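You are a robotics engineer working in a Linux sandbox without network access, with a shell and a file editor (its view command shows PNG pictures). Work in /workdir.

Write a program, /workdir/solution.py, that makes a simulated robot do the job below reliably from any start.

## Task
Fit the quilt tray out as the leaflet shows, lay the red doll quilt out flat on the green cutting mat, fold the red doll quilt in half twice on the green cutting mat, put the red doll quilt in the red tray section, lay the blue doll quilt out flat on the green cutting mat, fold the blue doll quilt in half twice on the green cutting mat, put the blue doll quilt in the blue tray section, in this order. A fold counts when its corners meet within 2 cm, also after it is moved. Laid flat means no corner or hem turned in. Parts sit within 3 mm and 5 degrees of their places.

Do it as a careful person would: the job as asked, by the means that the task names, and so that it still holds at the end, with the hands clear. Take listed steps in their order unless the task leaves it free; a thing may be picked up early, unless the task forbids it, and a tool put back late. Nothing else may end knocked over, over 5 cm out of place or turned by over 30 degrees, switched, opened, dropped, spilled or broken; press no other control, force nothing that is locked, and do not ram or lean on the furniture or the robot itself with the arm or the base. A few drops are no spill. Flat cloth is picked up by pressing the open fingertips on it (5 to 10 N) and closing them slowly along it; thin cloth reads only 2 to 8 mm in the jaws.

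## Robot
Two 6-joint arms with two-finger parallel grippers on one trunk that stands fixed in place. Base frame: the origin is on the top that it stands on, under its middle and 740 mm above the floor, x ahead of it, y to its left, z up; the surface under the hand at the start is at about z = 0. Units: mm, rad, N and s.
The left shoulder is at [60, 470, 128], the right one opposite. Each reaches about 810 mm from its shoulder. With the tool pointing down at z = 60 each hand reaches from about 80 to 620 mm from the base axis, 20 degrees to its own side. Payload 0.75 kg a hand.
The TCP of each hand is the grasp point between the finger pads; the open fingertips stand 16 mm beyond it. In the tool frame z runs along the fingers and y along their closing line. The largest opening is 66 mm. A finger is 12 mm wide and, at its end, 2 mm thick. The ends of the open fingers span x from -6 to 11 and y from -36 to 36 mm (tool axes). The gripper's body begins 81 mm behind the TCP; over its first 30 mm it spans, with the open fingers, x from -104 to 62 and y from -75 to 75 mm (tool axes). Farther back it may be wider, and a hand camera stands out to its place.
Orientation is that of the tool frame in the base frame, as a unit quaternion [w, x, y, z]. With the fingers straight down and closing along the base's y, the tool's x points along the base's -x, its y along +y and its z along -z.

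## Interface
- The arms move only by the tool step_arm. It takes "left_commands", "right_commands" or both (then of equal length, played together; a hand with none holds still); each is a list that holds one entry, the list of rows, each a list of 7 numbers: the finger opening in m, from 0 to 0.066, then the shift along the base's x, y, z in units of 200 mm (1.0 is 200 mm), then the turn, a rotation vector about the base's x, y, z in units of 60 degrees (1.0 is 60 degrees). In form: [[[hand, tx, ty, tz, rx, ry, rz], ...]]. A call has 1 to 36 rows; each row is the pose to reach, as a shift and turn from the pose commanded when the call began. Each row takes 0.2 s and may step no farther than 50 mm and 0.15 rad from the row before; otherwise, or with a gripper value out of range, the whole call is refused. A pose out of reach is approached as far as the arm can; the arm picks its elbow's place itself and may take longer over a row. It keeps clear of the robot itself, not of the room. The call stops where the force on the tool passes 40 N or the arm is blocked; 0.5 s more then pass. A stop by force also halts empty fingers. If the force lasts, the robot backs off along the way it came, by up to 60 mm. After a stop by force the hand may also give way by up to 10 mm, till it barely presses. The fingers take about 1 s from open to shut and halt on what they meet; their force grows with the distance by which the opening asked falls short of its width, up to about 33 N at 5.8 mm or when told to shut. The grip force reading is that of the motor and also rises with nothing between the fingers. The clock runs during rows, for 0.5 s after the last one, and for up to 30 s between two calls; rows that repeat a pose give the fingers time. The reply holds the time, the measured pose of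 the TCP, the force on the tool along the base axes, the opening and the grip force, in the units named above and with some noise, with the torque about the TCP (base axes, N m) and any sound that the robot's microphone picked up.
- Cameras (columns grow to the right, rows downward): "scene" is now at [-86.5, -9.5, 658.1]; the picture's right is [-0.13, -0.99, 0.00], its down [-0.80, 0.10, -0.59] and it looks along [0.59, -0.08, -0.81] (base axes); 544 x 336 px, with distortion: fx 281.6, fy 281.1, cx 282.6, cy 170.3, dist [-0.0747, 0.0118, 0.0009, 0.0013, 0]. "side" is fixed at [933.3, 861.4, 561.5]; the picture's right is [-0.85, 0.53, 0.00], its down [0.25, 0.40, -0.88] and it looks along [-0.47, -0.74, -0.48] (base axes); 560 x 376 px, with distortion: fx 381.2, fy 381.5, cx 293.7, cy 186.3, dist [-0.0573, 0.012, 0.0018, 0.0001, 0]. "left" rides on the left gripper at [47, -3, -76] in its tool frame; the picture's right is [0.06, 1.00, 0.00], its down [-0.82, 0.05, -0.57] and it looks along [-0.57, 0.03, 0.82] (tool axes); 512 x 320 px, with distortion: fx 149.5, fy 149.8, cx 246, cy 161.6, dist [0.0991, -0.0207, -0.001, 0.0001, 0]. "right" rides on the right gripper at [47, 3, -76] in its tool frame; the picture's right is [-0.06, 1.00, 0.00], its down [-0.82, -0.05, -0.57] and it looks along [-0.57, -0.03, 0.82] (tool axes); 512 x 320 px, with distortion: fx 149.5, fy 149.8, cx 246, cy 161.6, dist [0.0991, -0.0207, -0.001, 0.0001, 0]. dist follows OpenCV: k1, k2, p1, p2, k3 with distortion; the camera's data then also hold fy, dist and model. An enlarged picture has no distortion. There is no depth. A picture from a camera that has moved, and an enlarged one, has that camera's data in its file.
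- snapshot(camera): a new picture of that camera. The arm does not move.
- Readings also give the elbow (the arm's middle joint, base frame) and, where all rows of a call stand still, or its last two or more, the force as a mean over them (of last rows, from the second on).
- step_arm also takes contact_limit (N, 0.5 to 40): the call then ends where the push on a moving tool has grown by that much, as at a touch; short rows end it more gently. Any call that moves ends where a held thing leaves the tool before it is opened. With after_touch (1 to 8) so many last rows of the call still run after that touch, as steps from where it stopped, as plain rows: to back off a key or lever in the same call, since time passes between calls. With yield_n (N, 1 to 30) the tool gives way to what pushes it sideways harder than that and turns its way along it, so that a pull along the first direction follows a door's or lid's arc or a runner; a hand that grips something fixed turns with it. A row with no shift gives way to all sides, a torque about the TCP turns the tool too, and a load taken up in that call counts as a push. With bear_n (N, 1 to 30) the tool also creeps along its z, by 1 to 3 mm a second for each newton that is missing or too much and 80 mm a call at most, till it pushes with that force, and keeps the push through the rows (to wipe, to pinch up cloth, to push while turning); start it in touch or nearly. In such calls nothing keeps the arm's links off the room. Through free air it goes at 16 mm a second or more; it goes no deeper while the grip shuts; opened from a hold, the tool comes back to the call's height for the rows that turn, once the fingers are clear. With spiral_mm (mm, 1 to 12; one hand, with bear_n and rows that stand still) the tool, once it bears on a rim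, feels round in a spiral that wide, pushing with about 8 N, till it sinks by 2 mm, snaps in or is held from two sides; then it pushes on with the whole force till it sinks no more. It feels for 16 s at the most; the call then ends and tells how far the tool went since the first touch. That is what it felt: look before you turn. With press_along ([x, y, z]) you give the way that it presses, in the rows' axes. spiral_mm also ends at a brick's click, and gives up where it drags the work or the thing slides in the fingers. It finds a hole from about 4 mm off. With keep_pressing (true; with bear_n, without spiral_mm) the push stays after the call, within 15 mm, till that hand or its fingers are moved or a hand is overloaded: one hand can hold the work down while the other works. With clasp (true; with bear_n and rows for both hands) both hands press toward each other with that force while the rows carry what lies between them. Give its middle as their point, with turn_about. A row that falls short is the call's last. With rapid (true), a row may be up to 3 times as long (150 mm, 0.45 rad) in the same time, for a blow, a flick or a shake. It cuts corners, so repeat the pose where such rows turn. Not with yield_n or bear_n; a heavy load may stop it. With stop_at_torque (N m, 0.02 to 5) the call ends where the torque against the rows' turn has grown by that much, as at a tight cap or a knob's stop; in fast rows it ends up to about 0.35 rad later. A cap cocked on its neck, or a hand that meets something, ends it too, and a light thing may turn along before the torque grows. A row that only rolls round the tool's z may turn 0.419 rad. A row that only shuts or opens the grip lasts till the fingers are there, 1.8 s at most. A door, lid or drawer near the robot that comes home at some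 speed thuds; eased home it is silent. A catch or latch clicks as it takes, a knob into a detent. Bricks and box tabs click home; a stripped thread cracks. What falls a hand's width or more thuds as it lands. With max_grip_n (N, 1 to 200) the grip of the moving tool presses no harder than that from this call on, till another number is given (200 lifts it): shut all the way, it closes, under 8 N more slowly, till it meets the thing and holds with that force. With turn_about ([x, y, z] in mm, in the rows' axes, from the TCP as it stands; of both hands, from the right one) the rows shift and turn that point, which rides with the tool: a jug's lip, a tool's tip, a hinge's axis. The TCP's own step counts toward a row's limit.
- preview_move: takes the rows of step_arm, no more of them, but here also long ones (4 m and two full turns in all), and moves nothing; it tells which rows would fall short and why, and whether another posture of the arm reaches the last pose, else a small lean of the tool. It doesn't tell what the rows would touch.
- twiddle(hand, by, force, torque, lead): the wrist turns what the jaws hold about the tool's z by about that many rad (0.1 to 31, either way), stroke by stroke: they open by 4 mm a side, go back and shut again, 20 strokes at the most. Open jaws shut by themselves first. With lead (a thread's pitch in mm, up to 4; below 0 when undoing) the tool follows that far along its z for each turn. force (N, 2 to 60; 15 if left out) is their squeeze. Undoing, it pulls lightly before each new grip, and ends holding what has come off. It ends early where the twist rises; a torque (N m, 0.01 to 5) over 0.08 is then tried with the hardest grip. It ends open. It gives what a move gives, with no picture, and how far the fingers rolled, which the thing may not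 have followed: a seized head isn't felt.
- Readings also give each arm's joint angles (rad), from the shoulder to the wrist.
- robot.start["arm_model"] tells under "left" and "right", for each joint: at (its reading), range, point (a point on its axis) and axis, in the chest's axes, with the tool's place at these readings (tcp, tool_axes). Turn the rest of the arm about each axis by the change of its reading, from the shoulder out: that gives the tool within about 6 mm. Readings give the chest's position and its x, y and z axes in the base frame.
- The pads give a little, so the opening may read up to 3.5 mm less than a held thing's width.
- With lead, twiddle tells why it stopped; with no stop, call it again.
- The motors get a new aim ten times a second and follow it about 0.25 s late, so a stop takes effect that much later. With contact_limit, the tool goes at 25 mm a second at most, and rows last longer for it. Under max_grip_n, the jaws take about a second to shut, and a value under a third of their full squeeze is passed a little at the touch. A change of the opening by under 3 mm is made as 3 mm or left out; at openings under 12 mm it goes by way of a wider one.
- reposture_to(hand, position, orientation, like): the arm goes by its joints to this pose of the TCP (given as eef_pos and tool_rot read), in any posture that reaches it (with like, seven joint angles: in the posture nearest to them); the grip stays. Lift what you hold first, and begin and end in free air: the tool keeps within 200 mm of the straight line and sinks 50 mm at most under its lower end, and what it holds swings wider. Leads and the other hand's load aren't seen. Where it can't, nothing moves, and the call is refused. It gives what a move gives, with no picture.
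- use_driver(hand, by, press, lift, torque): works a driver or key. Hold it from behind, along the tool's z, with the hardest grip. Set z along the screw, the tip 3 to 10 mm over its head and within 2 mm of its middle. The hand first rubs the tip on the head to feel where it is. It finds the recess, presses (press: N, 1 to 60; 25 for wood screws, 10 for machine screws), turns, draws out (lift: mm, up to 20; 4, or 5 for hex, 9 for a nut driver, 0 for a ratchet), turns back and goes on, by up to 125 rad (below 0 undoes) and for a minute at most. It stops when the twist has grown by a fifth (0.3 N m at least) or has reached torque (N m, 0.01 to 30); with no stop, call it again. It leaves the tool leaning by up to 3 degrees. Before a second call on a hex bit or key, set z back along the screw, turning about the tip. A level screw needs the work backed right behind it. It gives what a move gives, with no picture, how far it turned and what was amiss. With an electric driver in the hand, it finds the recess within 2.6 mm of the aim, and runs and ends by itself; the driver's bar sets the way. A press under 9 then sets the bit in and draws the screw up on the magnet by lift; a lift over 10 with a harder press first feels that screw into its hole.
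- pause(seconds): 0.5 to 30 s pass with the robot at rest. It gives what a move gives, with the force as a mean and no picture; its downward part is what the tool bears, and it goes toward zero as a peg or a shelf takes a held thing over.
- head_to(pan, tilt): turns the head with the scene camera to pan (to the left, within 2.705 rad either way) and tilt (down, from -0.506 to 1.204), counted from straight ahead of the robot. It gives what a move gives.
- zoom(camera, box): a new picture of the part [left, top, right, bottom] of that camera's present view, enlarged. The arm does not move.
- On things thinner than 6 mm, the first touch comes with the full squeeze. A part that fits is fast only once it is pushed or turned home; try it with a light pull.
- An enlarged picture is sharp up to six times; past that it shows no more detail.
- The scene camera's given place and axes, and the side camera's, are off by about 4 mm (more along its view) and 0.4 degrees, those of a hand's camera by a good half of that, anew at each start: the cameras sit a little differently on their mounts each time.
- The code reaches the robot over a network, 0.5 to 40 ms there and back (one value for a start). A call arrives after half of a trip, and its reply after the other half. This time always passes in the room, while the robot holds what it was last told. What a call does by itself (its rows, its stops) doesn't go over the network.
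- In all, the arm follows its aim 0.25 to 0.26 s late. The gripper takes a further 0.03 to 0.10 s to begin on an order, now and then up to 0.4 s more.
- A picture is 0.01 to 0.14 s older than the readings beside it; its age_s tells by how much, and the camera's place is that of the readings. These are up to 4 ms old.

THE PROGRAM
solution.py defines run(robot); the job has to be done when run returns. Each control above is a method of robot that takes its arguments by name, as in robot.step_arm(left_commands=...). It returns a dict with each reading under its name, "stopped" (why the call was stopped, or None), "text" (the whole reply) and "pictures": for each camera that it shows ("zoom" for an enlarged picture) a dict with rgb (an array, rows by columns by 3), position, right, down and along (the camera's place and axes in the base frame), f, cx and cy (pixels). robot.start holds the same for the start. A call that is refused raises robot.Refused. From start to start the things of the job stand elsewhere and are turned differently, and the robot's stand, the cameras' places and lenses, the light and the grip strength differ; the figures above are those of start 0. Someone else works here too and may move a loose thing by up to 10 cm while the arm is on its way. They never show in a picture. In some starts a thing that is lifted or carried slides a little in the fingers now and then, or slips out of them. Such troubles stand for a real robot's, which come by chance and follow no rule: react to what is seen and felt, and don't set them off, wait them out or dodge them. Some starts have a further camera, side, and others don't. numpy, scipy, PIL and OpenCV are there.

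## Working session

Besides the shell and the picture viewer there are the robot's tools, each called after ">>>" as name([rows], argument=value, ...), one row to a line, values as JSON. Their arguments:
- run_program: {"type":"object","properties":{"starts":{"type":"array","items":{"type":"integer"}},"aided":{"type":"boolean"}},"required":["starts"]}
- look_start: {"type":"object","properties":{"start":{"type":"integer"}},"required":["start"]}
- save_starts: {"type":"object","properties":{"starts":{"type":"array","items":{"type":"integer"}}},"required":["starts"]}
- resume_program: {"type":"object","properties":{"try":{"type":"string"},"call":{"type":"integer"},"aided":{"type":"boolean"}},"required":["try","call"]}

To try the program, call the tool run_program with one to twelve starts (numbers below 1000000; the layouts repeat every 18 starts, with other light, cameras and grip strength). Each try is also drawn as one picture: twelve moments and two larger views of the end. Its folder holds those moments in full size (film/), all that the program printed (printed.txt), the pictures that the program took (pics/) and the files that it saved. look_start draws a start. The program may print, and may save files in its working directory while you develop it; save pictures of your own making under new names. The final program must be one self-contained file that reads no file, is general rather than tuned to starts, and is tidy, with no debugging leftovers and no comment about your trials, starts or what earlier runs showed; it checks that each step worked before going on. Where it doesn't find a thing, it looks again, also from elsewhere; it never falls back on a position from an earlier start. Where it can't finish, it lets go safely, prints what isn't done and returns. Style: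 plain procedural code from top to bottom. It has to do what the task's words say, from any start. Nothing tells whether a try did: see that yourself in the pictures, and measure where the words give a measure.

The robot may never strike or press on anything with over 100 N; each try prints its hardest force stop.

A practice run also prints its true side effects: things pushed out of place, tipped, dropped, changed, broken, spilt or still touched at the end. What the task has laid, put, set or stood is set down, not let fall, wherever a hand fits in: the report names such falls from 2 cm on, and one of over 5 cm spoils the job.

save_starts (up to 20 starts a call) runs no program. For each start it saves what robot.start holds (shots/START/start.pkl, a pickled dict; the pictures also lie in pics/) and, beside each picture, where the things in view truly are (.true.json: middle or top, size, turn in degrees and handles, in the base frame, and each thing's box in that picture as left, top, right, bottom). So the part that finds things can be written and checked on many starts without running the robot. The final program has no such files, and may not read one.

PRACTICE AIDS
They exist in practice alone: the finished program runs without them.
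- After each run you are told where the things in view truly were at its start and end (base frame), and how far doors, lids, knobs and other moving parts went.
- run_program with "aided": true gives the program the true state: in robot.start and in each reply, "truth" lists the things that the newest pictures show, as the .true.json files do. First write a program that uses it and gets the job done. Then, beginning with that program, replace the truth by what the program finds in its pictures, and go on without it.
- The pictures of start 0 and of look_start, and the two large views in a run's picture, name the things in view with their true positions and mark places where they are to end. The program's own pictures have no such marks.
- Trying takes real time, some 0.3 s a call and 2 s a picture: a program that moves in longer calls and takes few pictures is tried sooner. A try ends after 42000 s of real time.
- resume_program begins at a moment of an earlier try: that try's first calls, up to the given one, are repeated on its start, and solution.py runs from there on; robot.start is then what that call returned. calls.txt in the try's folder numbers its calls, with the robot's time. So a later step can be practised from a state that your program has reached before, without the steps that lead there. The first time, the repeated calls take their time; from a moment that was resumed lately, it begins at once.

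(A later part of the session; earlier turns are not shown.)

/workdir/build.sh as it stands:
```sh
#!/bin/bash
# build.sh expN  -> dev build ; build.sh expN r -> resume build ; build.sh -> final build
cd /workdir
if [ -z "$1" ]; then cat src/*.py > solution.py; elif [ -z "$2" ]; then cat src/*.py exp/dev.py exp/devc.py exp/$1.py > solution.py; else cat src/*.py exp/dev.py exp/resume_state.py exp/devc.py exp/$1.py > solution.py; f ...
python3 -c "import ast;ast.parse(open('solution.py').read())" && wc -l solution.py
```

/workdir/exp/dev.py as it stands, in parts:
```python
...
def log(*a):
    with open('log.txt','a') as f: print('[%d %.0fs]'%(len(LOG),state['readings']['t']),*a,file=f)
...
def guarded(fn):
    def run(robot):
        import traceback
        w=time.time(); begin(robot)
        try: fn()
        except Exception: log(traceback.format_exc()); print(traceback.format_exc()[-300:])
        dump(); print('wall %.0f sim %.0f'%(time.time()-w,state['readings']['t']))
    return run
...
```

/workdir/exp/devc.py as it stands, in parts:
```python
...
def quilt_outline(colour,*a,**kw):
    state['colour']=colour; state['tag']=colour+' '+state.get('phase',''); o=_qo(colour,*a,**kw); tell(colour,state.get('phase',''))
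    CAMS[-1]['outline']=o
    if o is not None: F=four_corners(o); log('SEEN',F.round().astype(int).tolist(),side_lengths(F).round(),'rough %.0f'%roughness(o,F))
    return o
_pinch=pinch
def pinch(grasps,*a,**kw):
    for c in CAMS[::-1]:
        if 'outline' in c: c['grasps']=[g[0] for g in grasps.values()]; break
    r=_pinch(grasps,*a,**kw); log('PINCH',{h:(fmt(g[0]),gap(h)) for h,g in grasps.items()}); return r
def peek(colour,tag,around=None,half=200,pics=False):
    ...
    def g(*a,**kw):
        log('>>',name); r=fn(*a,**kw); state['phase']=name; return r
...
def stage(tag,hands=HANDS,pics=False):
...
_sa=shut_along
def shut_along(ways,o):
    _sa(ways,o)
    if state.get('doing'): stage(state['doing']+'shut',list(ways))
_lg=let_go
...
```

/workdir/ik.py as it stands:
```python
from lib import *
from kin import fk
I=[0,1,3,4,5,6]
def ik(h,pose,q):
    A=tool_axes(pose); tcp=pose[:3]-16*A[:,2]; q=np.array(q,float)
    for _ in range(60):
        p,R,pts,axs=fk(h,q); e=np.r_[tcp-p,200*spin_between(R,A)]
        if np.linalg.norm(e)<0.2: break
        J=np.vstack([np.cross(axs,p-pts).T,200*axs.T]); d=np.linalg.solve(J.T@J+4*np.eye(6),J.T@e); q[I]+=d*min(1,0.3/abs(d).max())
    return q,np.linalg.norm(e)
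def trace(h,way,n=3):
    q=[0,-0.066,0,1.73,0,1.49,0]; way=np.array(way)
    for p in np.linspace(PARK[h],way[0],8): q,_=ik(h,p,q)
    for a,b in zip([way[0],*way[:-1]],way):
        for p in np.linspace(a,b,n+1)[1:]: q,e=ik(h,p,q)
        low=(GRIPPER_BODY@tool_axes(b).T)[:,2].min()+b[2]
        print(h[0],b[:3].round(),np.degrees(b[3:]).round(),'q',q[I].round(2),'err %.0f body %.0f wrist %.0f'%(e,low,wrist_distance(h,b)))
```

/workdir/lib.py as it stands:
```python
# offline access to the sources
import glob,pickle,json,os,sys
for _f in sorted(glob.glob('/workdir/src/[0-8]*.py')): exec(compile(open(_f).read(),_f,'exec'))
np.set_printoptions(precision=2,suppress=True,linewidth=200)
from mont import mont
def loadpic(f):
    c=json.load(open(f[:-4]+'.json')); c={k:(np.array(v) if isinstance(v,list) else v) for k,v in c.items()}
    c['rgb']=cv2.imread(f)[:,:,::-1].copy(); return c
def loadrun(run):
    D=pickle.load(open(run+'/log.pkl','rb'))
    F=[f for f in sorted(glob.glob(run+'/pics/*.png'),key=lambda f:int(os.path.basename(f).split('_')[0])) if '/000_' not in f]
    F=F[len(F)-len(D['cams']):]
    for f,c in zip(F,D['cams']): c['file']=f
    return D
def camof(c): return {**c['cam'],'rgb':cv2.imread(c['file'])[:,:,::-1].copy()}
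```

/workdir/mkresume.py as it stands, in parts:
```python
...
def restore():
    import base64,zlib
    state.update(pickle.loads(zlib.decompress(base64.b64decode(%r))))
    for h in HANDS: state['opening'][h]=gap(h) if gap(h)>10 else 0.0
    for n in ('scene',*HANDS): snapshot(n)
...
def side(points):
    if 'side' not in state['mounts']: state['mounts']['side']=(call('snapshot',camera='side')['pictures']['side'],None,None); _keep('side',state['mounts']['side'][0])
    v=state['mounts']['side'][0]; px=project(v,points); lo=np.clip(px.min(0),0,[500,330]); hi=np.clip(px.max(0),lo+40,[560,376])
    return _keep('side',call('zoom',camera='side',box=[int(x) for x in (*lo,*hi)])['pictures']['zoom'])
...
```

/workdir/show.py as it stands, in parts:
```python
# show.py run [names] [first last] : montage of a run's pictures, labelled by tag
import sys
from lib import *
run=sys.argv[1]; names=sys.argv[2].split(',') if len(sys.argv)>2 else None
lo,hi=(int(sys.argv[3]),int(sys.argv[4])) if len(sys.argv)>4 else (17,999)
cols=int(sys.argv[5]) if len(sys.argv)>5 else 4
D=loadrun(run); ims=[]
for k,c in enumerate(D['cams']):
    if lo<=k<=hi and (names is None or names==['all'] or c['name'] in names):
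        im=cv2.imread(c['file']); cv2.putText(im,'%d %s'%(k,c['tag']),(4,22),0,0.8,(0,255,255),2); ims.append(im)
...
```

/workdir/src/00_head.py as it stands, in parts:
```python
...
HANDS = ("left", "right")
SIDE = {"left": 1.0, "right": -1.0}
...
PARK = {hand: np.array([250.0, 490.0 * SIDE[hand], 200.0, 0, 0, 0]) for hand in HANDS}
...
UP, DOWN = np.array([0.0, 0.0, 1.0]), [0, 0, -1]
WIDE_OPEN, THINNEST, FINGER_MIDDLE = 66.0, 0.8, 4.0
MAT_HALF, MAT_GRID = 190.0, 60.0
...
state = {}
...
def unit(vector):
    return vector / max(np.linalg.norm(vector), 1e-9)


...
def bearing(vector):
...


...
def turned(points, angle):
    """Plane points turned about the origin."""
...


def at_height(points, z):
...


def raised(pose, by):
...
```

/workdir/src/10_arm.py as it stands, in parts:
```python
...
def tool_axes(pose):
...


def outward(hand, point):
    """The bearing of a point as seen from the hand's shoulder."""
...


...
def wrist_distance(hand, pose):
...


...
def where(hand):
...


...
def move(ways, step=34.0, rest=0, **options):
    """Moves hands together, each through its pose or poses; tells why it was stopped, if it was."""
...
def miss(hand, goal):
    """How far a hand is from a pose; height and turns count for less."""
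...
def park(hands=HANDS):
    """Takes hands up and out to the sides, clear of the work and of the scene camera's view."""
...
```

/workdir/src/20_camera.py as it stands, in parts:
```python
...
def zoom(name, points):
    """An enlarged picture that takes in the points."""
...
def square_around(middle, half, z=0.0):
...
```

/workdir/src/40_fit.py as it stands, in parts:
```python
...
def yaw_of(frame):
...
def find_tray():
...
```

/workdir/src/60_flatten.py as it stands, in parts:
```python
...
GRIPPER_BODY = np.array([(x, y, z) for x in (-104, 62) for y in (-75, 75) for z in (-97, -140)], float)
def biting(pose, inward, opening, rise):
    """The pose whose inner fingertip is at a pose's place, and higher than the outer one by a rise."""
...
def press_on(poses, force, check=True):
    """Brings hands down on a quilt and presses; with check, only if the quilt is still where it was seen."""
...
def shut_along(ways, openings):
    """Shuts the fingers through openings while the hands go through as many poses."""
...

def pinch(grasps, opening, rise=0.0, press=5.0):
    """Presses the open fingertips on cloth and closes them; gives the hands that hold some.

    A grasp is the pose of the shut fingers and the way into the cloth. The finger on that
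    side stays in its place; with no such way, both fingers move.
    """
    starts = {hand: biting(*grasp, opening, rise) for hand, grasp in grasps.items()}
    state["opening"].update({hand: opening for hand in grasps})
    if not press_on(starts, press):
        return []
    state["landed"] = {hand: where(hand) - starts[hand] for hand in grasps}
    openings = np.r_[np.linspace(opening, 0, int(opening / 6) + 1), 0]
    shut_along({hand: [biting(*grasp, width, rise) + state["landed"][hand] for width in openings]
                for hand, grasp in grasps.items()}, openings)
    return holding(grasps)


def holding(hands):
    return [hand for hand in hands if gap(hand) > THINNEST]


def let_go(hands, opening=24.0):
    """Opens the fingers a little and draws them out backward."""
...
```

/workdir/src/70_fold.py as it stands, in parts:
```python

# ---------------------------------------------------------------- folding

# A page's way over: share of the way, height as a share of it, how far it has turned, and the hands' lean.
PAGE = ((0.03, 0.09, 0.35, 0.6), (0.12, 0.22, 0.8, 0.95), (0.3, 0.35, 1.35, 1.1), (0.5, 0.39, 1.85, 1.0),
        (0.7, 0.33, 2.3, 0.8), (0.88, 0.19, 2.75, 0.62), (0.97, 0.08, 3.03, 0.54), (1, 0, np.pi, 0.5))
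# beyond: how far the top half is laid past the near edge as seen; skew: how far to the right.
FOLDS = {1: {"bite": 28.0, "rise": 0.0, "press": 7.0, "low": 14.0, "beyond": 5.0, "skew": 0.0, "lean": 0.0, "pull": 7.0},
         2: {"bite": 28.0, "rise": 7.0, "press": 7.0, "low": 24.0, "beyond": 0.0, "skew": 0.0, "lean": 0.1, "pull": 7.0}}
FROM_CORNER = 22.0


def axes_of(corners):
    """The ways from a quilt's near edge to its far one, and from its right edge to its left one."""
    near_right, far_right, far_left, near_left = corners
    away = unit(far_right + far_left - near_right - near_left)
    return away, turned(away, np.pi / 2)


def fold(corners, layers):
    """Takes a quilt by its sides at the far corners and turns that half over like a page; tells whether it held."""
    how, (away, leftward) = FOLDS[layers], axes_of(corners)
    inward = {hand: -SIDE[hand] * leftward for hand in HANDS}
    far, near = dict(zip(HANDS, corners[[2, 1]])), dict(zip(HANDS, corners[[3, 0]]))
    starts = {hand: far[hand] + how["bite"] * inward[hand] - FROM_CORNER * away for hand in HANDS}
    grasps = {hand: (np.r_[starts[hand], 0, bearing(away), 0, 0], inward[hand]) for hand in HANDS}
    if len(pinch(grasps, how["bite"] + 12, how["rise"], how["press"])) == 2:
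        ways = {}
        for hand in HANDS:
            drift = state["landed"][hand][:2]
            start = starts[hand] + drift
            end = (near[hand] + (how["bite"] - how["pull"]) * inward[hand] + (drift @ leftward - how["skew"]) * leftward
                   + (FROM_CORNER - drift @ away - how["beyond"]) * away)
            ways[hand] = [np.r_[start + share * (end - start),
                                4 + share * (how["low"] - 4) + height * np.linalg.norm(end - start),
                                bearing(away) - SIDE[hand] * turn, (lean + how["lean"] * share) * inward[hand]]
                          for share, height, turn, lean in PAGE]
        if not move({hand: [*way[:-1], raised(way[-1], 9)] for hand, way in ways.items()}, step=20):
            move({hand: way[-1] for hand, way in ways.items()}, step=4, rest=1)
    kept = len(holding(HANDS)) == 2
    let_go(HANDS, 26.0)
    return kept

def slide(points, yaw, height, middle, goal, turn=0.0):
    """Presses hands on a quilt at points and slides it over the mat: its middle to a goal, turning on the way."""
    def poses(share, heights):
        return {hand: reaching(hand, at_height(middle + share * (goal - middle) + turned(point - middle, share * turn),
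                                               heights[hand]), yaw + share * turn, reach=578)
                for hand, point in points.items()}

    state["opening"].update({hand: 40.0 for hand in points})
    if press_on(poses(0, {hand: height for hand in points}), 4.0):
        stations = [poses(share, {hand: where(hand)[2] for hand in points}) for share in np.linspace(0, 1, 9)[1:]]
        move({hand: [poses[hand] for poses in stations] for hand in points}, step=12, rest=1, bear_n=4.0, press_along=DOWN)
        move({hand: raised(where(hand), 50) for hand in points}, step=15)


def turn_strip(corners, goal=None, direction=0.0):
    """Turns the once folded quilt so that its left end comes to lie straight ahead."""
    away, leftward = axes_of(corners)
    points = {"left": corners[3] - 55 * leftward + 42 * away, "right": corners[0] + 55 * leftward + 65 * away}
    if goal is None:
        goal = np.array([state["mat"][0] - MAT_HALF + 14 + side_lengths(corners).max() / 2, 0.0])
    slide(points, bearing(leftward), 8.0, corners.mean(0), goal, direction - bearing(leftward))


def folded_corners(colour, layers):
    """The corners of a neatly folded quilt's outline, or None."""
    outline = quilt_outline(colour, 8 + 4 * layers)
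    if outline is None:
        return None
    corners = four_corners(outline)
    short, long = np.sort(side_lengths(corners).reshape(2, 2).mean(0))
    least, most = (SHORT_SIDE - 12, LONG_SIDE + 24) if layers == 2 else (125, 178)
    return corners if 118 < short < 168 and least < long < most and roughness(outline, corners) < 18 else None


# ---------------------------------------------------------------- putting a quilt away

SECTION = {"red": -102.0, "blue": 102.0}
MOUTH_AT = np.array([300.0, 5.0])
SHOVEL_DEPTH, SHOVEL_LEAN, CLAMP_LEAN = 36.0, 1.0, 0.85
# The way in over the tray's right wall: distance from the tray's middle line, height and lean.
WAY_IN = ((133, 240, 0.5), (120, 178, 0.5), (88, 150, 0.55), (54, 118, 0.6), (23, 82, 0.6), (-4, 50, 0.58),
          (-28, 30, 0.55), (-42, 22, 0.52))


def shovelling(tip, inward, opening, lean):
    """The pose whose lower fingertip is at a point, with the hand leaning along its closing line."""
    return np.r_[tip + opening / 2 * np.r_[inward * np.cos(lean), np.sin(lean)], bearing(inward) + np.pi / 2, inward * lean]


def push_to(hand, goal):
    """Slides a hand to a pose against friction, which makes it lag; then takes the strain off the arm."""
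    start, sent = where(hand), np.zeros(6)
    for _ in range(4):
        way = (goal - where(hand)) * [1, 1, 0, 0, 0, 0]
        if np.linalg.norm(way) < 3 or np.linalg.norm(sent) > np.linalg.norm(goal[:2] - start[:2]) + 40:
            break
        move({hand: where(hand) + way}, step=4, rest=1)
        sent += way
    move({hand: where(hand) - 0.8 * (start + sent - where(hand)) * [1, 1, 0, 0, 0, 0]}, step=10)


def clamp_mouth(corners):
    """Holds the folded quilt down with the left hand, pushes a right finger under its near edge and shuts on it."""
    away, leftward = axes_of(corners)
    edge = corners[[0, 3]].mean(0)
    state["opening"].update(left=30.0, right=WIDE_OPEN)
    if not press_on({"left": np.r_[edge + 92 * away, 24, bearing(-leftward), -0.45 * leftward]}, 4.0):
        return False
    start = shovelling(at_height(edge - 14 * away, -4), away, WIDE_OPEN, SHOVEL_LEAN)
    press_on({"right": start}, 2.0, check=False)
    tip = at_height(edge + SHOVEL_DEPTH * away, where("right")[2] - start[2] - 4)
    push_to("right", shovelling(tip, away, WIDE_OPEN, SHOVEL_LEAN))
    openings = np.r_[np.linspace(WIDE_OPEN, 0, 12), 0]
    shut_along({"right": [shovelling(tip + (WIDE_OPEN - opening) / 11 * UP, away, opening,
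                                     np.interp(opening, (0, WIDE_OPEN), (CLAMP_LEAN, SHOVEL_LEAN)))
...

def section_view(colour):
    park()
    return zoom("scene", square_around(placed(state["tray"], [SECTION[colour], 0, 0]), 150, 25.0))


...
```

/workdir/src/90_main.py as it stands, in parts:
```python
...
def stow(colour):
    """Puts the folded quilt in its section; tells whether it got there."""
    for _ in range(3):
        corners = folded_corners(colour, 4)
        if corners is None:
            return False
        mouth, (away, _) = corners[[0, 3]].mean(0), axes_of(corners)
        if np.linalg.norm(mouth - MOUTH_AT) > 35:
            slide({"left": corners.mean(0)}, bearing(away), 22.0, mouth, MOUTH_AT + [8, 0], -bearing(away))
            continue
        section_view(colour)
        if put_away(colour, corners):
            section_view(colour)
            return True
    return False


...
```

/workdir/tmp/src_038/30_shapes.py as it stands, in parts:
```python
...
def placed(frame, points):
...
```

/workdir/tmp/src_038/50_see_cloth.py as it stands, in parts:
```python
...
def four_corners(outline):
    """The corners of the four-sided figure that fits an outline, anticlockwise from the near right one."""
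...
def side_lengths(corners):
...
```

View /workdir/tmp/m.png

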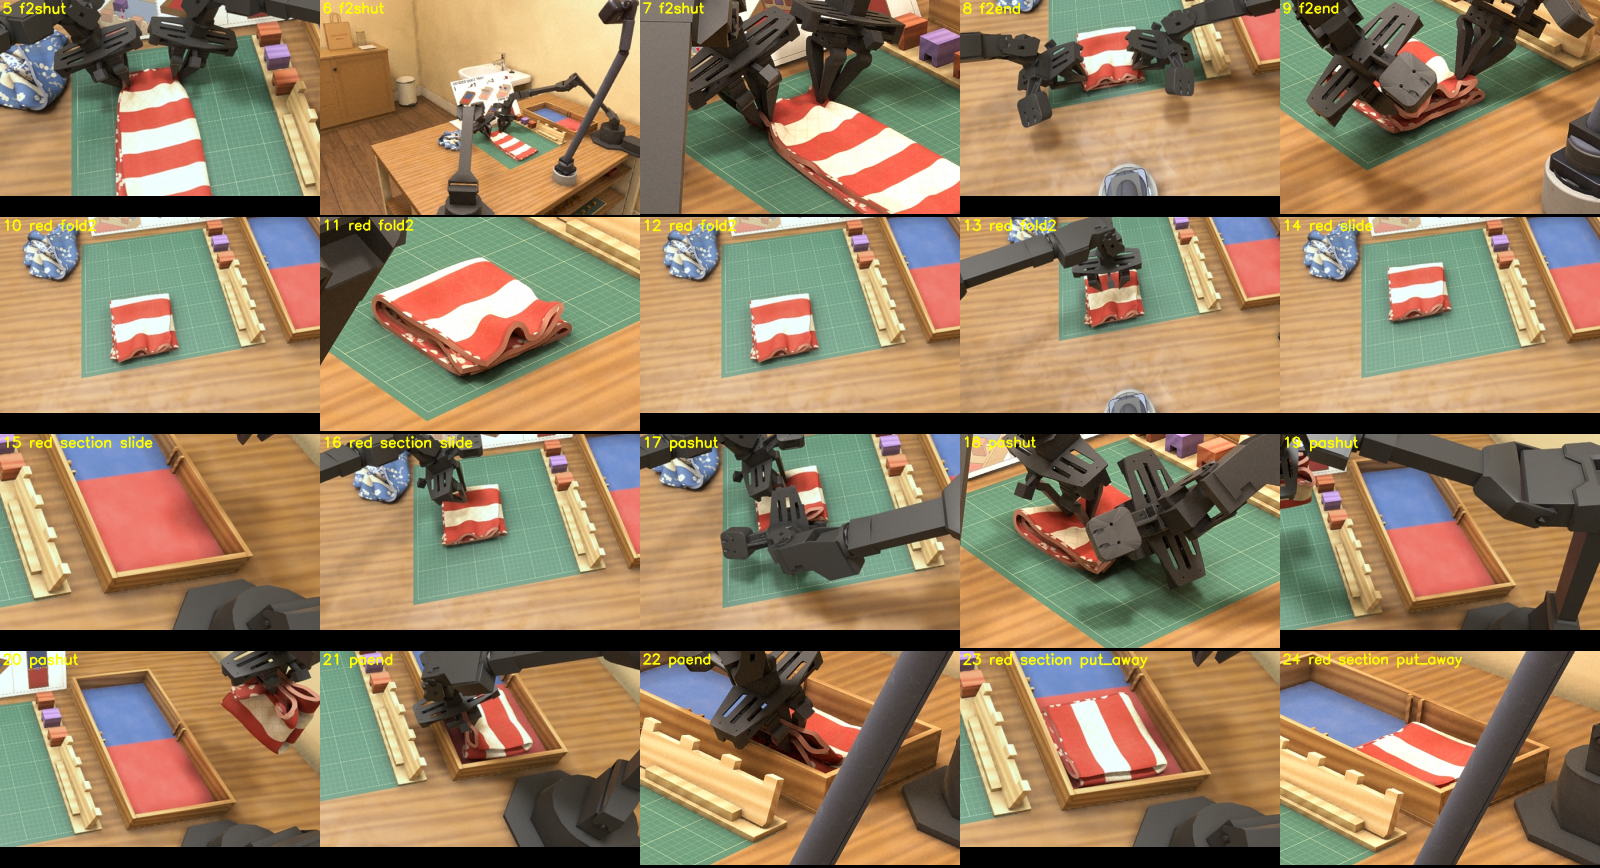

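```bash
cd /workdir; mkdir -p tmp/src_045; cp src/* tmp/src_045/; python3 - <<'E'
p='src/70_fold.py'; s=open(p).read()
a=s.index('def folded_corners'); b=s.index('# ---------------------------------------------------------------- putting')
folded=s[a:b]
sl=s[s.index('def slide('):s.index('def turn_strip')]
new='''
# ---------------------------------------------------------------- folding

# A page's way over: share of the way, height as a share of it, how far it has turned, and the hands' lean.
PAGE = ((0.03, 0.09, 0.35, 0.6), (0.12, 0.22, 0.8, 0.95), (0.3, 0.35, 1.35, 1.1), (0.5, 0.39, 1.85, 1.0),
        (0.7, 0.33, 2.3, 0.8), (0.88, 0.19, 2.75, 0.62), (0.97, 0.08, 3.03, 0.54), (1, 0, np.pi, 0.5))
# beyond: how far the top half is laid past the near edge as seen; pull: how far each hand draws it outward.
FOLDS = {1: {"bite": 28.0, "rise": 0.0, "press": 7.0, "low": 14.0, "beyond": 5.0, "pull": 7.0},
         2: {"bite": 24.0, "rise": 7.0, "press": 6.0, "low": 24.0, "beyond": 0.0, "pull": 8.0}}
FROM_CORNER = 24.0
SHOVEL_LEAN, CLAMP_LEAN = 1.0, 0.85


def axes_of(corners):
    """The ways from a quilt's near edge to its far one, and from its right edge to its left one."""
    near_right, far_right, far_left, near_left = corners
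    away = unit(far_right + far_left - near_right - near_left)
    return away, turned(away, np.pi / 2)


def shovelling(tip, inward, opening, lean):
    """The pose whose lower fingertip is at a point, with the hand leaning along its closing line."""
    return np.r_[tip + opening / 2 * np.r_[inward * np.cos(lean), np.sin(lean)], bearing(inward) - np.pi / 2, inward * lean]


def shovel(edge, inward, depth):
    """Slides the right hand's lower finger under an edge that is held down, and shuts the fingers on it."""
    state["opening"]["right"] = WIDE_OPEN
    start = shovelling(at_height(edge - 14 * inward, -4), inward, WIDE_OPEN, SHOVEL_LEAN)
    press_on({"right": start}, 1.5, check=False)
    height = where("right")[2] - start[2] - 4
    goal = shovelling(at_height(edge + depth * inward, height), inward, WIDE_OPEN, SHOVEL_LEAN)
    for _ in range(3):
        short = (goal - where("right"))[:2] @ inward
        if short > 3:
            move({"right": where("right") + np.r_[short * inward, 0, 0, 0, 0]}, step=4, rest=1)
    tip, lag = at_height(edge + depth * inward, height), where("right") - goal
    openings = np.r_[np.linspace(WIDE_OPEN, 0, 12), 0]
    shut_along({"right": [lag + shovelling(tip + (WIDE_OPEN - opening) / 11 * UP, inward, opening,
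                                           np.interp(opening, (0, WIDE_OPEN), (CLAMP_LEAN, SHOVEL_LEAN)))
                          for opening in openings]}, openings)


def turn_page(corners, ends, least_lean):
    """Takes the hands, which hold the far corners from the sides, over to their ends; lets go there."""
    (away, leftward), ways = axes_of(corners), {}
    for hand in HANDS:
        start, end = where(hand)[:3], ends[hand]
        ways[hand] = [np.r_[start + share * (end - start) + height * np.linalg.norm(end - start) * UP,
                            bearing(away) - SIDE[hand] * turn, -SIDE[hand] * max(lean, least_lean[hand]) * leftward]
                      for share, height, turn, lean in PAGE]
    stopped = move({hand: [*way[:-1], raised(way[-1], 9)] for hand, way in ways.items()}, step=20)
    if not stopped:
        move({hand: way[-1] for hand, way in ways.items()}, step=4, rest=1)
    return not stopped and len(holding(HANDS)) == 2


def fold(corners, layers):
    """Takes a quilt by its sides at the far corners and turns that half over like a page; tells whether it held."""
    how, (away, leftward) = FOLDS[layers], axes_of(corners)
    far, near = dict(zip(HANDS, corners[[2, 1]])), dict(zip(HANDS, corners[[3, 0]]))
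    inward = {hand: -SIDE[hand] * leftward for hand in HANDS}
    starts = {hand: far[hand] + how["bite"] * inward[hand] - FROM_CORNER * away for hand in HANDS}
    grasps = {hand: (np.r_[starts[hand], 0, bearing(away), 0, 0], inward[hand]) for hand in HANDS[:3 - layers]}
    if not press_open(grasps, how["bite"] + 12, how["rise"], how["press"]):
        return False
    ends = {hand: near[hand] + (how["bite"] - how["pull"]) * inward[hand] + (FROM_CORNER - how["beyond"]) * away
            + state["landed"][hand][:2] - 2 * (state["landed"][hand][:2] @ away) * away for hand in grasps}
    if layers == 2:
        shovel(far["right"] - FROM_CORNER * away, leftward, 30.0)
        held_at = where("right")[:2] - far["right"]
        ends["right"] = near["right"] + (held_at @ leftward) * leftward - (held_at @ away + how["beyond"]) * away
    close_on(grasps, how["bite"] + 12, how["rise"])
    kept = len(holding(HANDS)) == 2 and turn_page(corners, {hand: at_height(end, how["low"]) for hand, end in ends.items()},
                                                  {"left": 0.3 * layers, "right": 0.42 * layers})
    let_go(HANDS, 26.0)
    return kept


'''+sl+'''def turn_strip(corners):
    """Turns the once folded quilt so that its right end comes to lie straight ahead."""
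    away, leftward = axes_of(corners)
    points = {"left": corners[3] - 55 * leftward + 65 * away, "right": corners[0] + 55 * leftward + 42 * away}
    goal = state["mat"][:2] + [14 - MAT_HALF + side_lengths(corners).max() / 2, 60]
    slide(points, bearing(-leftward), 8.0, corners.mean(0), goal, -bearing(-leftward))


'''+folded+'''# ---------------------------------------------------------------- putting a quilt away

SECTION = {"red": -102.0, "blue": 102.0}
CLAMP_AT = 34.0
# The way in over the tray's left wall: distance from the tray's middle line, height and lean.
WAY_IN = ((133, 240, 0.5), (120, 178, 0.5), (88, 150, 0.55), (54, 118, 0.6), (23, 82, 0.6), (-4, 50, 0.58),
          (-28, 30, 0.55), (-42, 22, 0.52))


def clamp_corners(corners):
    """Holds the folded quilt down with the left hand and takes it with the right one, close to its corners."""
    away, leftward = axes_of(corners)
    edge = corners[0] + CLAMP_AT * away
    state["opening"]["left"] = 40.0
    if not press_on({"left": np.r_[edge + 85 * leftward + 20 * away, 24, bearing(-leftward), -0.35 * leftward]}, 4.0):
        return False
    shovel(edge, leftward, 36.0)
    move({"left": raised(where("left"), 60)}, step=15)
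    park(["left"])
    return bool(holding(["right"]))


def section_view(colour):
    park()
    return zoom("scene", square_around(placed(state["tray"], [SECTION[colour], 0, 0]), 150, 25.0))


def put_away(colour, corners):
    """Lifts a folded quilt by its open side and draws it into its section."""
    away, leftward = axes_of(corners)
    if clamp_corners(corners):
        now = where("right")
        along = SECTION[colour] + (now[:2] - corners.mean(0)) @ away
        move({"right": [np.r_[now[:2] + ahead * leftward, z, now[3], lean * leftward]
                        for ahead, z, lean in ((5, 40, 0.8), (20, 100, 0.6), (30, 160, 0.5), (10, 240, 0.5))]}, step=20)
    for _ in range(4):
        if not holding(["right"]):
            let_go(["right"], WIDE_OPEN)
            return False
        find_tray()
        tray = state["tray"]
        way = [np.r_[placed(tray, [along, across, z]), yaw_of(tray), lean * tray[:2, 1]] for across, z, lean in WAY_IN]
        if miss("right", way[0]) < 12:
            break
        move({"right": way[0]}, step=20, rest=3)
    move({"right": way[1:]}, step=14, rest=1)
    let_go(["right"], 30.0)
    return True
'''
open(p,'w').write(new)
p='src/60_flatten.py'; s=open(p).read()
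a=s.index('def pinch('); b=s.index('def holding')
s=s[:a]+'''def press_open(grasps, opening, rise, force):
    """Presses the open fingertips on cloth; tells whether it was still there.

    A grasp is the pose of the shut fingers and the way into the cloth. The finger on that
    side will stay in its place; with no such way, both fingers move.
    """
    starts = {hand: biting(*grasp, opening, rise) for hand, grasp in grasps.items()}
    state["opening"].update({hand: opening for hand in grasps})
    there = press_on(starts, force)
    state["landed"] = {hand: where(hand) - starts[hand] for hand in grasps}
    return there


def close_on(grasps, opening, rise):
    openings = np.r_[np.linspace(opening, 0, int(opening / 6) + 1), 0]
    shut_along({hand: [biting(*grasp, width, rise) + state["landed"][hand] for width in openings]
                for hand, grasp in grasps.items()}, openings)


def pinch(grasps, opening, press=5.0):
    """Picks flat cloth up; gives the hands that hold some."""
    if not press_open(grasps, opening, 0.0, press):
        return []
    close_on(grasps, opening, 0.0)
    return holding(grasps)


'''+s[b:]
open(p,'w').write(s)
p='src/90_main.py'; s=open(p).read()
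a=s.index('        mouth, (away'); b=s.index('        section_view(colour)\n        if put_away')
s=s[:a]+s[b:]
open(p,'w').write(s)
E
cat > tmp/t.py <<'E'
from ik import *
import ik as K
def scan(h,way,n=8):
    q=[0,-0.066,0,1.73,0,1.49,0]; way=np.array(way); out=[]
    for p in np.linspace(PARK[h],raised(way[0],100),12): q,_=K.ik(h,p,q); out.append(q[I].copy())
    for a,b in zip([raised(way[0],100),*way[:-1]],way):
        for p in np.linspace(a,b,n+1)[1:]: q,e=K.ik(h,p,q); out.append(q[I].copy())
    o=np.array(out); print(h,'min j5 %.2f'%o[:,4].min(),'j4',o[:,3].min().round(2),o[:,3].max().round(2),'j6',o[:,5].min().round(2),o[:,5].max().round(2),'low %.0f'%min((GRIPPER_BODY@tool_axes(b).T)[:,2].min()+b[2] for b in way),'wrist %.0f'%max(wrist_distance(h,b) for b in way))
def page(h,a,b,least,first):
    a,b=np.array(a,float),np.array(b,float)
    return [np.r_[a,0,0,-SIDE[h]*first]]+[np.r_[a+s*(b-a)+z*np.linalg.norm(b-a)*UP,-SIDE[h]*t,0,-SIDE[h]*max(l,least)] for s,z,t,l in PAGE]
for my in (0,-50):
    print(my)
    scan('right',page('right',(478,my+20,12),(228,my+20,24),0.84,0.85)); scan('left',page('left',(478,my+106,5),(228,my+114,24),0.6,0.3))
    scan('right',page('right',(470,my-95,4),(240,my-102,14),0.42,0)); scan('left',page('left',(470,my+150,4),(240,my+157,14),0.3,0))
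    scan('right',[shovelling(np.r_[238,my-24,0],np.array([0,1.]),66,1.0)]);scan('right',[shovelling(np.r_[478,my-24,0],np.array([0,1.]),66,1.0)])
E
python3 tmp/t.py
```

```text
0
right min j5 0.35 j4 -0.0 1.64 j6 -3.55 0.31 low 20 wrist 532
left min j5 0.41 j4 -0.0 1.46 j6 -3.04 0.57 low 40 wrist 521
right min j5 0.45 j4 -0.0 1.5 j6 -2.72 0.74 low 34 wrist 563
left min j5 0.47 j4 -0.0 1.44 j6 -2.93 0.66 low 34 wrist 528
right min j5 0.47 j4 -0.0 2.1 j6 -0.94 0.41 low 17 wrist 334
right min j5 0.82 j4 -0.0 1.28 j6 -0.27 0.2 low 17 wrist 505
-50
right min j5 0.40 j4 -0.0 1.77 j6 -3.74 0.23 low 20 wrist 503
left min j5 0.39 j4 -0.0 1.49 j6 -2.84 0.67 low 40 wrist 552
right min j5 0.46 j4 -0.0 1.45 j6 -2.91 0.67 low 34 wrist 531
left min j5 0.45 j4 -0.0 1.49 j6 -2.74 0.73 low 34 wrist 560
right min j5 0.54 j4 -0.0 2.09 j6 -1.01 0.31 low 17 wrist 293
right min j5 0.86 j4 -0.0 1.31 j6 -0.39 0.14 low 17 wrist 478
```

```bash
cd /workdir; cat >> tmp/t.py <<'E'
print('---')
for my in (0,-50):
  for x in (225,240):
    for l in (0.5,0.6,0.7): print(my,x,l,end=' '); scan('right',page('right',(478,my+20,12),(x,my+20,24),l,0.85))
print('flip')
for my in (0,-50):
    w=page('right',(478,my+20,12),(228,my+20,24),0.84,0.85); w=[shovelling(np.r_[478,my-24,0],np.array([0,1.]),66,1.0)]+w
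    w=[p-[0,0,0,np.pi,0,0] for p in w]; scan('right',w)
E
python3 tmp/t.py | sed -n '/---/,$p'
```

```text
---
0 225 0.5 right min j5 0.54 j4 -0.0 1.46 j6 -2.25 0.31 low 20 wrist 558
0 225 0.6 right min j5 0.42 j4 -0.0 1.46 j6 -2.48 0.31 low 20 wrist 558
0 225 0.7 right min j5 0.34 j4 -0.0 1.46 j6 -2.85 0.31 low 20 wrist 545
0 240 0.5 right min j5 0.56 j4 -0.0 1.46 j6 -2.29 0.31 low 20 wrist 558
0 240 0.6 right min j5 0.45 j4 -0.0 1.46 j6 -2.51 0.31 low 20 wrist 558
0 240 0.7 right min j5 0.37 j4 -0.0 1.46 j6 -2.87 0.31 low 20 wrist 545
-50 225 0.5 right min j5 0.49 j4 -0.0 1.48 j6 -2.39 0.23 low 20 wrist 526
-50 225 0.6 right min j5 0.39 j4 -0.0 1.48 j6 -2.68 0.23 low 20 wrist 526
-50 225 0.7 right min j5 0.34 j4 -0.0 1.48 j6 -3.11 0.23 low 20 wrist 514
-50 240 0.5 right min j5 0.51 j4 -0.0 1.48 j6 -2.44 0.23 low 20 wrist 526
-50 240 0.6 right min j5 0.42 j4 -0.0 1.48 j6 -2.72 0.23 low 20 wrist 526
-50 240 0.7 right min j5 0.37 j4 -0.0 1.48 j6 -3.11 0.23 low 20 wrist 514
flip
right min j5 0.35 j4 -0.0 1.64 j6 -0.4 3.19 low 17 wrist 532
right min j5 0.40 j4 -0.0 1.77 j6 -0.59 3.04 low 17 wrist 503
```

```bash
cd /workdir; python3 - <<'E'
p='src/70_fold.py'; s=open(p).read()
s=s.replace('{"left": 0.3 * layers, "right": 0.42 * layers}','{"left": 0.3 * layers, "right": 0.3 * layers}')
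open(p,'w').write(s)
p='exp/devc.py'; s=open(p).read()
s=s.replace('''_pinch=pinch
def pinch(grasps,*a,**kw):
    for c in CAMS[::-1]:
        if 'outline' in c: c['grasps']=[g[0] for g in grasps.values()]; break
    r=_pinch(grasps,*a,**kw); log(''','''_pinch=close_on
def close_on(grasps,*a,**kw):
    for c in CAMS[::-1]:
        if 'outline' in c: c['grasps']=[g[0] for g in grasps.values()]; break
    r=_pinch(grasps,*a,**kw); log(''')
s=s.replace('''    _sa(ways,o)
    if state.get('doing')''','''    if state.get('doing') and o[0]>60: stage(state['doing']+'in',list(ways))
    _sa(ways,o)
    if state.get('doing')''')
open(p,'w').write(s)
E
cat > exp/h3.py <<'E'
def main():
    restore(); state['pics']=True
    turn_strip(folded_corners('red',2))
    fold(four_corners(quilt_outline('red',16)),2); c=four_corners(quilt_outline('red',24)); side(square_around(c.mean(0),110,10))
    put_away('red',c); section_view('red'); side(square_around(placed(state['tray'],[-102,0,0]),140,30))
run=guarded(main)
E
./build.sh h3 r
```

```text
1842 solution.py
```

>>> resume_program(try="043_start2", call=103, aided=true)

```text
start 2: the program ran to its end; ended at 289 s after 69 calls; force stops 0; side effects: none; picture: runs/046_start2/film.png
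truly, at the start (base frame, mm): oak quilt tray middle [382.0, -418.0, 25.0], turned -91.0 degrees; tray divider middle [291.0, -233.0, 36.0], turned 0.0 degrees; cedar block middle [421.0, -234.0, 24.0], turned 0.0 degrees; lavender block middle [481.0, -234.0, 24.0], turned 0.0 degrees; cedar block middle [541.0, -234.0, 24.0], turned 0.0 degrees; red doll quilt middle [298.0, 218.0, 20.0], its own corners [[296.0, 214.0, 3.0], [377.0, 276.0, 10.0], [418.0, 149.0, 22.0], [221.0, 128.0, 3.0]], 35% lying open; green cutting mat top [380.0, -50.0, 0.0], turned -90.0 degrees; red tray section top [278.0, -416.0, 6.0], turned -91.0 degrees; blue doll quilt middle [548.0, 211.0, 22.0], its own corners [[460.0, 215.0, 3.0], [576.0, 277.0, 3.0], [668.0, 195.0, 9.0], [546.0, 214.0, 74.0]], 28% lying open; blue tray section top [486.0, -420.0, 6.0], turned -91.0 degrees; fittings holder middle [376.0, -233.0, 10.0], turned -90.0 degrees
truly, at the end (base frame, mm): oak quilt tray middle [382.0, -419.0, 25.0], turned -91.0 degrees; tray divider middle [291.0, -237.0, 36.0], turned 0.0 degrees; cedar block middle [421.0, -234.0, 24.0], turned 0.0 degrees; lavender block middle [481.0, -234.0, 24.0], turned 0.0 degrees; cedar block middle [541.0, -234.0, 24.0], turned 0.0 degrees; red doll quilt middle [265.0, -422.0, 24.0], its own corners [[209.0, -462.0, 9.0], [214.0, -493.0, 39.0], [201.0, -496.0, 24.0], [231.0, -502.0, 18.0]], 24% lying open; green cutting mat top [380.0, -50.0, 0.0], turned -90.0 degrees; red tray section top [278.0, -418.0, 6.0], turned -91.0 degrees; blue doll quilt middle [548.0, 211.0, 22.0], its own corners [[460.0, 215.0, 3.0], [576.0, 277.0, 3.0], [668.0, 195.0, 9.0], [546.0, 214.0, 74.0]], 28% lying open; blue tray section top [486.0, -421.0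, 6.0], turned -91.0 degrees; fittings holder middle [376.0, -233.0, 10.0], turned -90.0 degrees
wall 797 sim 289
```

```bash
cd /workdir; grep -vE "pic [0-9]|250.0 -?490" runs/046*/log.txt | cut -c1-230; python3 show.py runs/046_start2 all 5 40 5
```

```text
[4 179s] TRUE red  [[176, 117, 4], [188, -181, 7], [193, -187, 10], [175, 102, 11]] open 0.52 top 17.0
[4 179s] SEEN [[186, -192], [321, -180], [309, 118], [184, 118]] [136. 299. 125. 310.] rough 10
[4 179s] FOLDED red 2 True
[4 179s] >> turn_strip
[5 183s]   move left (251.2 66.2 43.0 | -87.3 0.0 0.0) err (0.8 3.7 -3.4 | 0.5 -0.3 0.5) F [0.7, -1.2, 3.0] gap 40.3 
[5 183s]   move right (225.5 -135.4 43.0 | -87.3 0.0 0.0) err (1.5 -6.0 -1.4 | -0.2 -0.7 -1.5) F [0.9, 0.9, 3.4] gap 40.3 
[7 185s]   move left (251.2 66.2 17.0 | -87.3 0.0 0.0) err (-1.0 1.2 -1.1 | -0.1 -0.1 0.3) F [-0.2, -0.6, 2.8] gap 40.3 
[7 185s]   move right (225.5 -135.4 17.0 | -87.3 0.0 0.0) err (-1.2 -0.3 -1.1 | -0.0 -0.2 -0.4) F [0.7, 0.5, 3.4] gap 40.3 
[8 187s]   hold left {'bear_n': 4.0, 'press_along': [0, 0, -1]} (250.3 66.7 7.4 | -87.5 -0.0 0.1) F [-0.1, 0.0, 7.2] gap 39.9 0.1 
[8 187s]   hold right {'bear_n': 4.0, 'press_along': [0, 0, -1]} (224.2 -135.2 8.4 | -87.5 -0.0 -0.2) F [0.5, -0.6, 7.3] gap 40.3 0.1 
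[9 192s]   move left (248.1 12.7 7.4 | 0.0 0.0 -0.0) err (0.3 -2.7 -0.5 | -0.1 0.8 0.7) F [-5.3, 10.3, 6.2] gap 39.9 
[9 192s]   move right (448.3 -22.5 8.4 | 0.0 4.5 5.2) err (1.2 4.2 -0.1 | 0.1 -1.5 0.4) F [-9.6, -10.9, 8.3] gap 39.5 
[10 194s]   move left (248.4 10.0 56.9 | -0.1 0.8 0.7) err (-0.5 1.1 -10.4 | 0.2 -0.4 1.2) F [0.6, -1.0, -4.7] gap 40.3 
[10 194s]   move right (449.5 -18.3 58.3 | 0.1 3.0 5.6) err (-2.0 -2.7 -17.8 | 0.1 -0.5 -0.7) F [2.9, 3.5, -4.4] gap 39.5 
[12 198s] TRUE red turn_strip [[196, -62, 3], [492, -60, 7], [502, -53, 7], [211, -66, 10]] open 0.52 top 17.0
[12 198s] SEEN [[195, -65], [499, -56], [497, 79], [201, 74]] [303. 136. 296. 140.] rough 6
[12 198s] >> fold 2 {'bite': 24.0, 'rise': 7.0, 'press': 6.0, 'low': 24.0, 'beyond': 0.0, 'pull': 8.0}
[13 202s]   move left (473.5 72.5 38.5 | 1.4 0.3 -11.2) err (-1.9 -0.2 -11.0 | 0.5 -0.7 0.6) F [1.4, -1.6, 3.1] gap 36.1 
[15 203s]   move left (473.5 72.5 12.5 | 1.4 0.3 -11.2) err (-0.0 1.1 -1.2 | -0.2 -0.4 0.1) F [0.9, -1.4, 3.7] gap 36.1 
[16 205s]   hold left {'bear_n': 6.0, 'press_along': [0, 0, -1]} (473.7 73.3 3.7 | 1.4 -0.1 -11.3) F [0.1, 0.5, 10.7] gap 36.5 0.9 
[17 209s]   move right (474.7 -52.8 58.8 | 1.4 -1.4 57.3) err (-4.5 -1.4 -8.4 | -0.8 -0.2 -1.2) F [0.9, 1.1, 3.4] gap 65.7 
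[18 210s]   move right (474.7 -52.8 32.8 | 1.4 -1.4 57.3) err (4.5 -0.3 0.4 | -0.6 0.7 0.3) F [-8.4, -4.0, 2.3] gap 65.7 
[19 212s]   hold right {'bear_n': 1.5, 'press_along': [0, 0, -1]} (480.2 -52.7 31.2 | 0.9 -0.7 57.8) F [-8.1, -6.1, 6.2] gap 65.4 0.1 
[20 215s]   move right (479.1 -8.7 31.2 | 0.9 -0.7 57.8) err (10.3 -9.2 -0.4 | -1.2 1.5 -0.0) F [-3.5, -6.7, 5.5] gap 65.4 
[21 216s]   move right (489.1 -8.5 30.8 | -0.3 0.8 57.8) err (0.5 -0.4 0.5 | 0.0 0.0 0.2) F [-7.8, -10.7, 6.2] gap 65.4 
[22 216s] TRUE red f2in [[197, -63, 3], [493, -37, 12], [504, -42, 16], [213, -67, 9]] open 0.51 top 24.0
[22 216s] STAGE f2in [('r', [490, -9, 31], [(1, [-4, -31, -14]), (2, [-15, -31, -20]), (3, [276, -49, -41]), (0, [292, -52, -34])], 65.4)]
[26 219s] TRUE red f2shut [[197, -63, 3], [481, -31, 17], [497, -39, 26], [213, -67, 10]] open 0.5 top 26.0
[26 219s] STAGE f2shut [('r', [477, -14, 7], [(1, [-4, -4, -20]), (2, [-20, -2, -32]), (3, [264, -29, -39]), (0, [280, -31, -31])], 6.1)]
[29 221s] TRUE red f2shut [[199, -59, 3], [481, -31, 17], [497, -39, 26], [214, -63, 10]] open 0.49 top 26.0
[29 221s] STAGE f2shut [('l', [480, 59, 5], [(1, [1, -88, 21]), (2, [-14, -99, 15]), (3, [270, -109, 35]), (0, [284, -102, 39])], 6.5)]
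[30 221s] PINCH {'left': ('(474.0 54.9 0.0 | 1.4 0.0 0.0)', 6.5)}
[32 230s]   move left (225.2 59.4 33.0 | -178.6 0.8 -34.4) err (-10.1 -6.4 -0.4 | -0.5 -1.3 1.2) F [0.6, -5.4, 3.5] gap 6.5 
[32 230s]   move right (215.5 -22.2 33.0 | 181.4 -0.8 34.4) err (-3.0 -2.0 4.3 | 0.5 -1.6 -1.2) F [0.8, 6.2, 2.5] gap 4.2 
[33 232s]   move left (225.2 59.4 24.0 | -178.6 0.8 -34.4) err (-3.5 -2.0 0.7 | -0.9 -0.6 -0.2) F [-0.7, -7.7, 3.5] gap 6.5 
[33 232s]   move right (215.5 -22.2 24.0 | 181.4 -0.8 34.4) err (-0.5 2.0 0.0 | -0.1 0.2 0.3) F [1.1, 7.1, 4.9] gap 4.2 
[34 232s] TRUE red f2end pack at [197. -55.] order [0 3 1 2] d [[15, -5], [11, 24], [8, 14]] z [ 3. 10. 38. 47.] top 50.0 SPREAD 29
[34 232s] STAGE f2end [('l', [222, 57, 25], [(1, [-14, 80, 39]), (2, [-17, 94, 37])], 6.5), ('r', [215, -20, 24], [(1, [-7, 1, -18]), (2, [-10, 4, -31])], 4.2)]
[36 233s]   hold left {} (231.2 63.5 22.2 | -178.7 1.0 -34.0) F [-0.8, 0.3, 1.1] gap 26.2 0.1 
[36 233s]   hold right {} (215.7 -24.3 19.1 | 182.1 -0.7 33.9) F [0.6, 0.0, 0.8] gap 26.2 0.1 
[37 235s]   move left (230.2 97.0 72.0 | -178.7 1.0 -34.0) err (-1.7 0.1 -0.2 | -0.1 -0.1 0.0) F [3.4, -6.3, -3.2] gap 26.2 
[37 235s]   move right (216.4 -57.7 68.9 | 182.1 -0.7 33.9) err (2.6 -1.1 -1.8 | -0.0 -0.3 -0.2) F [3.7, 7.4, -3.4] gap 26.2 
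[40 244s] TRUE red fold2 pack at [200. -63.] order [0 3 2 1] d [[16, -5], [-7, 5], [4, 13]] z [ 3.  9. 11. 21.] top 47.0 SPREAD 25
[40 244s] SEEN [[195, -65], [346, -64], [342, 77], [200, 74]] [151. 140. 142. 139.] rough 8
[41 244s] >> put_away
[42 248s]   move left (247.3 20.9 59.0 | -89.1 0.3 -20.1) err (-2.7 2.2 -5.0 | 0.1 -0.8 0.6) F [-0.8, -1.2, 2.8] gap 40.3 
[44 250s]   move left (247.3 20.9 33.0 | -89.1 0.3 -20.1) err (-0.6 1.4 -1.0 | 0.1 0.1 0.1) F [1.1, -1.8, 3.2] gap 40.3 
[45 252s]   hold left {'bear_n': 4.0, 'press_along': [0, 0, -1]} (247.9 21.4 17.7 | -88.9 0.6 -20.3) F [-0.2, 0.4, 6.2] gap 40.3 0.1 
[46 255s]   move right (228.5 -60.6 58.8 | 0.9 -0.9 57.3) err (-4.1 -4.1 -6.6 | -0.7 0.3 -1.1) F [1.0, -0.2, 2.8] gap 66.1 
[47 256s]   move right (228.5 -60.6 32.8 | 0.9 -0.9 57.3) err (1.6 1.8 2.0 | 0.0 0.2 0.1) F [-3.9, -4.2, 3.5] gap 66.1 
[48 258s]   hold right {'bear_n': 1.5, 'press_along': [0, 0, -1]} (231.6 -58.3 32.6 | 0.5 -0.4 57.8) F [-4.5, -3.7, 5.0] gap 65.7 0.0 
[49 261s]   move right (230.9 -10.6 32.6 | 0.5 -0.4 57.8) err (8.6 -3.8 -0.1 | -1.2 1.0 0.0) F [-1.8, -9.0, 7.6] gap 65.7 
[50 262s]   move right (239.5 -10.4 32.5 | -0.7 0.6 57.8) err (-1.6 0.7 -0.1 | 0.0 -0.2 -0.2) F [-2.5, -11.4, 8.1] gap 65.7 
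[51 262s] TRUE red pain pack at [208. -37.] order [0 3 2 1] d [[7, -7], [-15, -12], [-4, -6]] z [ 3. 10. 24. 40.] top 42.0 SPREAD 23
[51 262s] STAGE pain [('r', [238, -10, 32], [(3, [22, -38, -17]), (1, [33, -12, -32]), (0, [29, -40, -7]), (2, [44, -28, -29])], 65.7)]
[54 265s] TRUE red pashut pack at [202. -37.] order [0 3 2 1] d [[7, -4], [-13, -15], [1, -12]] z [ 5. 21. 36. 43.] top 46.0 SPREAD 23
[54 265s] STAGE pashut [('r', [227, -19, 15], [(3, [19, -10, -20]), (0, [26, -19, -7]), (1, [25, 2, -40]), (2, [39, -5, -38])], 11.0)]
[56 267s]   move left (247.2 21.3 77.0 | -88.8 0.5 -20.3) err (1.7 -0.7 -2.3 | -0.3 0.2 0.2) F [0.1, -0.8, -5.1] gap 40.3 
[58 274s]   move right (228.6 -9.0 240.0 | 1.2 -0.4 28.6) err (2.4 -4.1 -12.9 | -0.4 -0.1 -1.7) F [1.6, 1.1, -4.3] gap 10.3 
[59 274s]     fit r229 1 q 0.88 [368.6 -420.7 -0.1 | yaw -1.7 tilt 0.2 -0.1] moved (0.2 -0.0 0.1 | -0.0 -0.1 0.1)
[60 278s]   move right (227.8 -283.3 239.4 | -1.7 0.8 28.6) err (-2.2 -0.0 7.4 | 0.3 -0.1 1.0) F [4.7, 3.6, 1.9] gap 10.3 
[61 278s]     fit r229 1 q 0.72 [368.5 -420.7 -0.3 | yaw -1.7 tilt 0.1 -0.1] moved (-0.1 0.0 -0.2 | -0.0 0.0 -0.0)
[62 283s]   move right (223.2 -458.4 21.4 | -1.7 0.9 29.8) err (1.5 3.1 5.6 | -0.0 0.1 1.2) F [-4.7, 4.0, 5.1] gap 10.3 
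[63 283s] TRUE red paend pack at [ 196. -456.] order [0 3 2 1] d [[8, -15], [-13, -19], [3, -15]] z [ 8. 39. 57. 62.] top 62.0 SPREAD 23
[63 283s] STAGE paend [('r', [225, -455, 27], [(3, [20, -8, -19]), (0, [29, -11, 15]), (1, [25, 4, -38]), (2, [41, -2, -36])], 10.3)]
[65 284s]   hold right {} (224.5 -455.8 27.9 | -2.0 1.1 31.1) F [-8.0, 6.2, 13.6] gap 28.1 0.1 
[66 286s]   move right (223.4 -486.8 79.3 | -2.0 1.1 31.1) err (-0.7 -1.5 -1.4 | 0.3 0.2 -0.9) F [0.3, -0.2, -4.4] gap 30.0 
[68 289s] TRUE red section pack at [ 195. -464.] order [0 3 2 1] d [[22, -40], [-8, -34], [5, -31]] z [ 9. 18. 24. 39.] top 50.0 SPREAD 46
24
```

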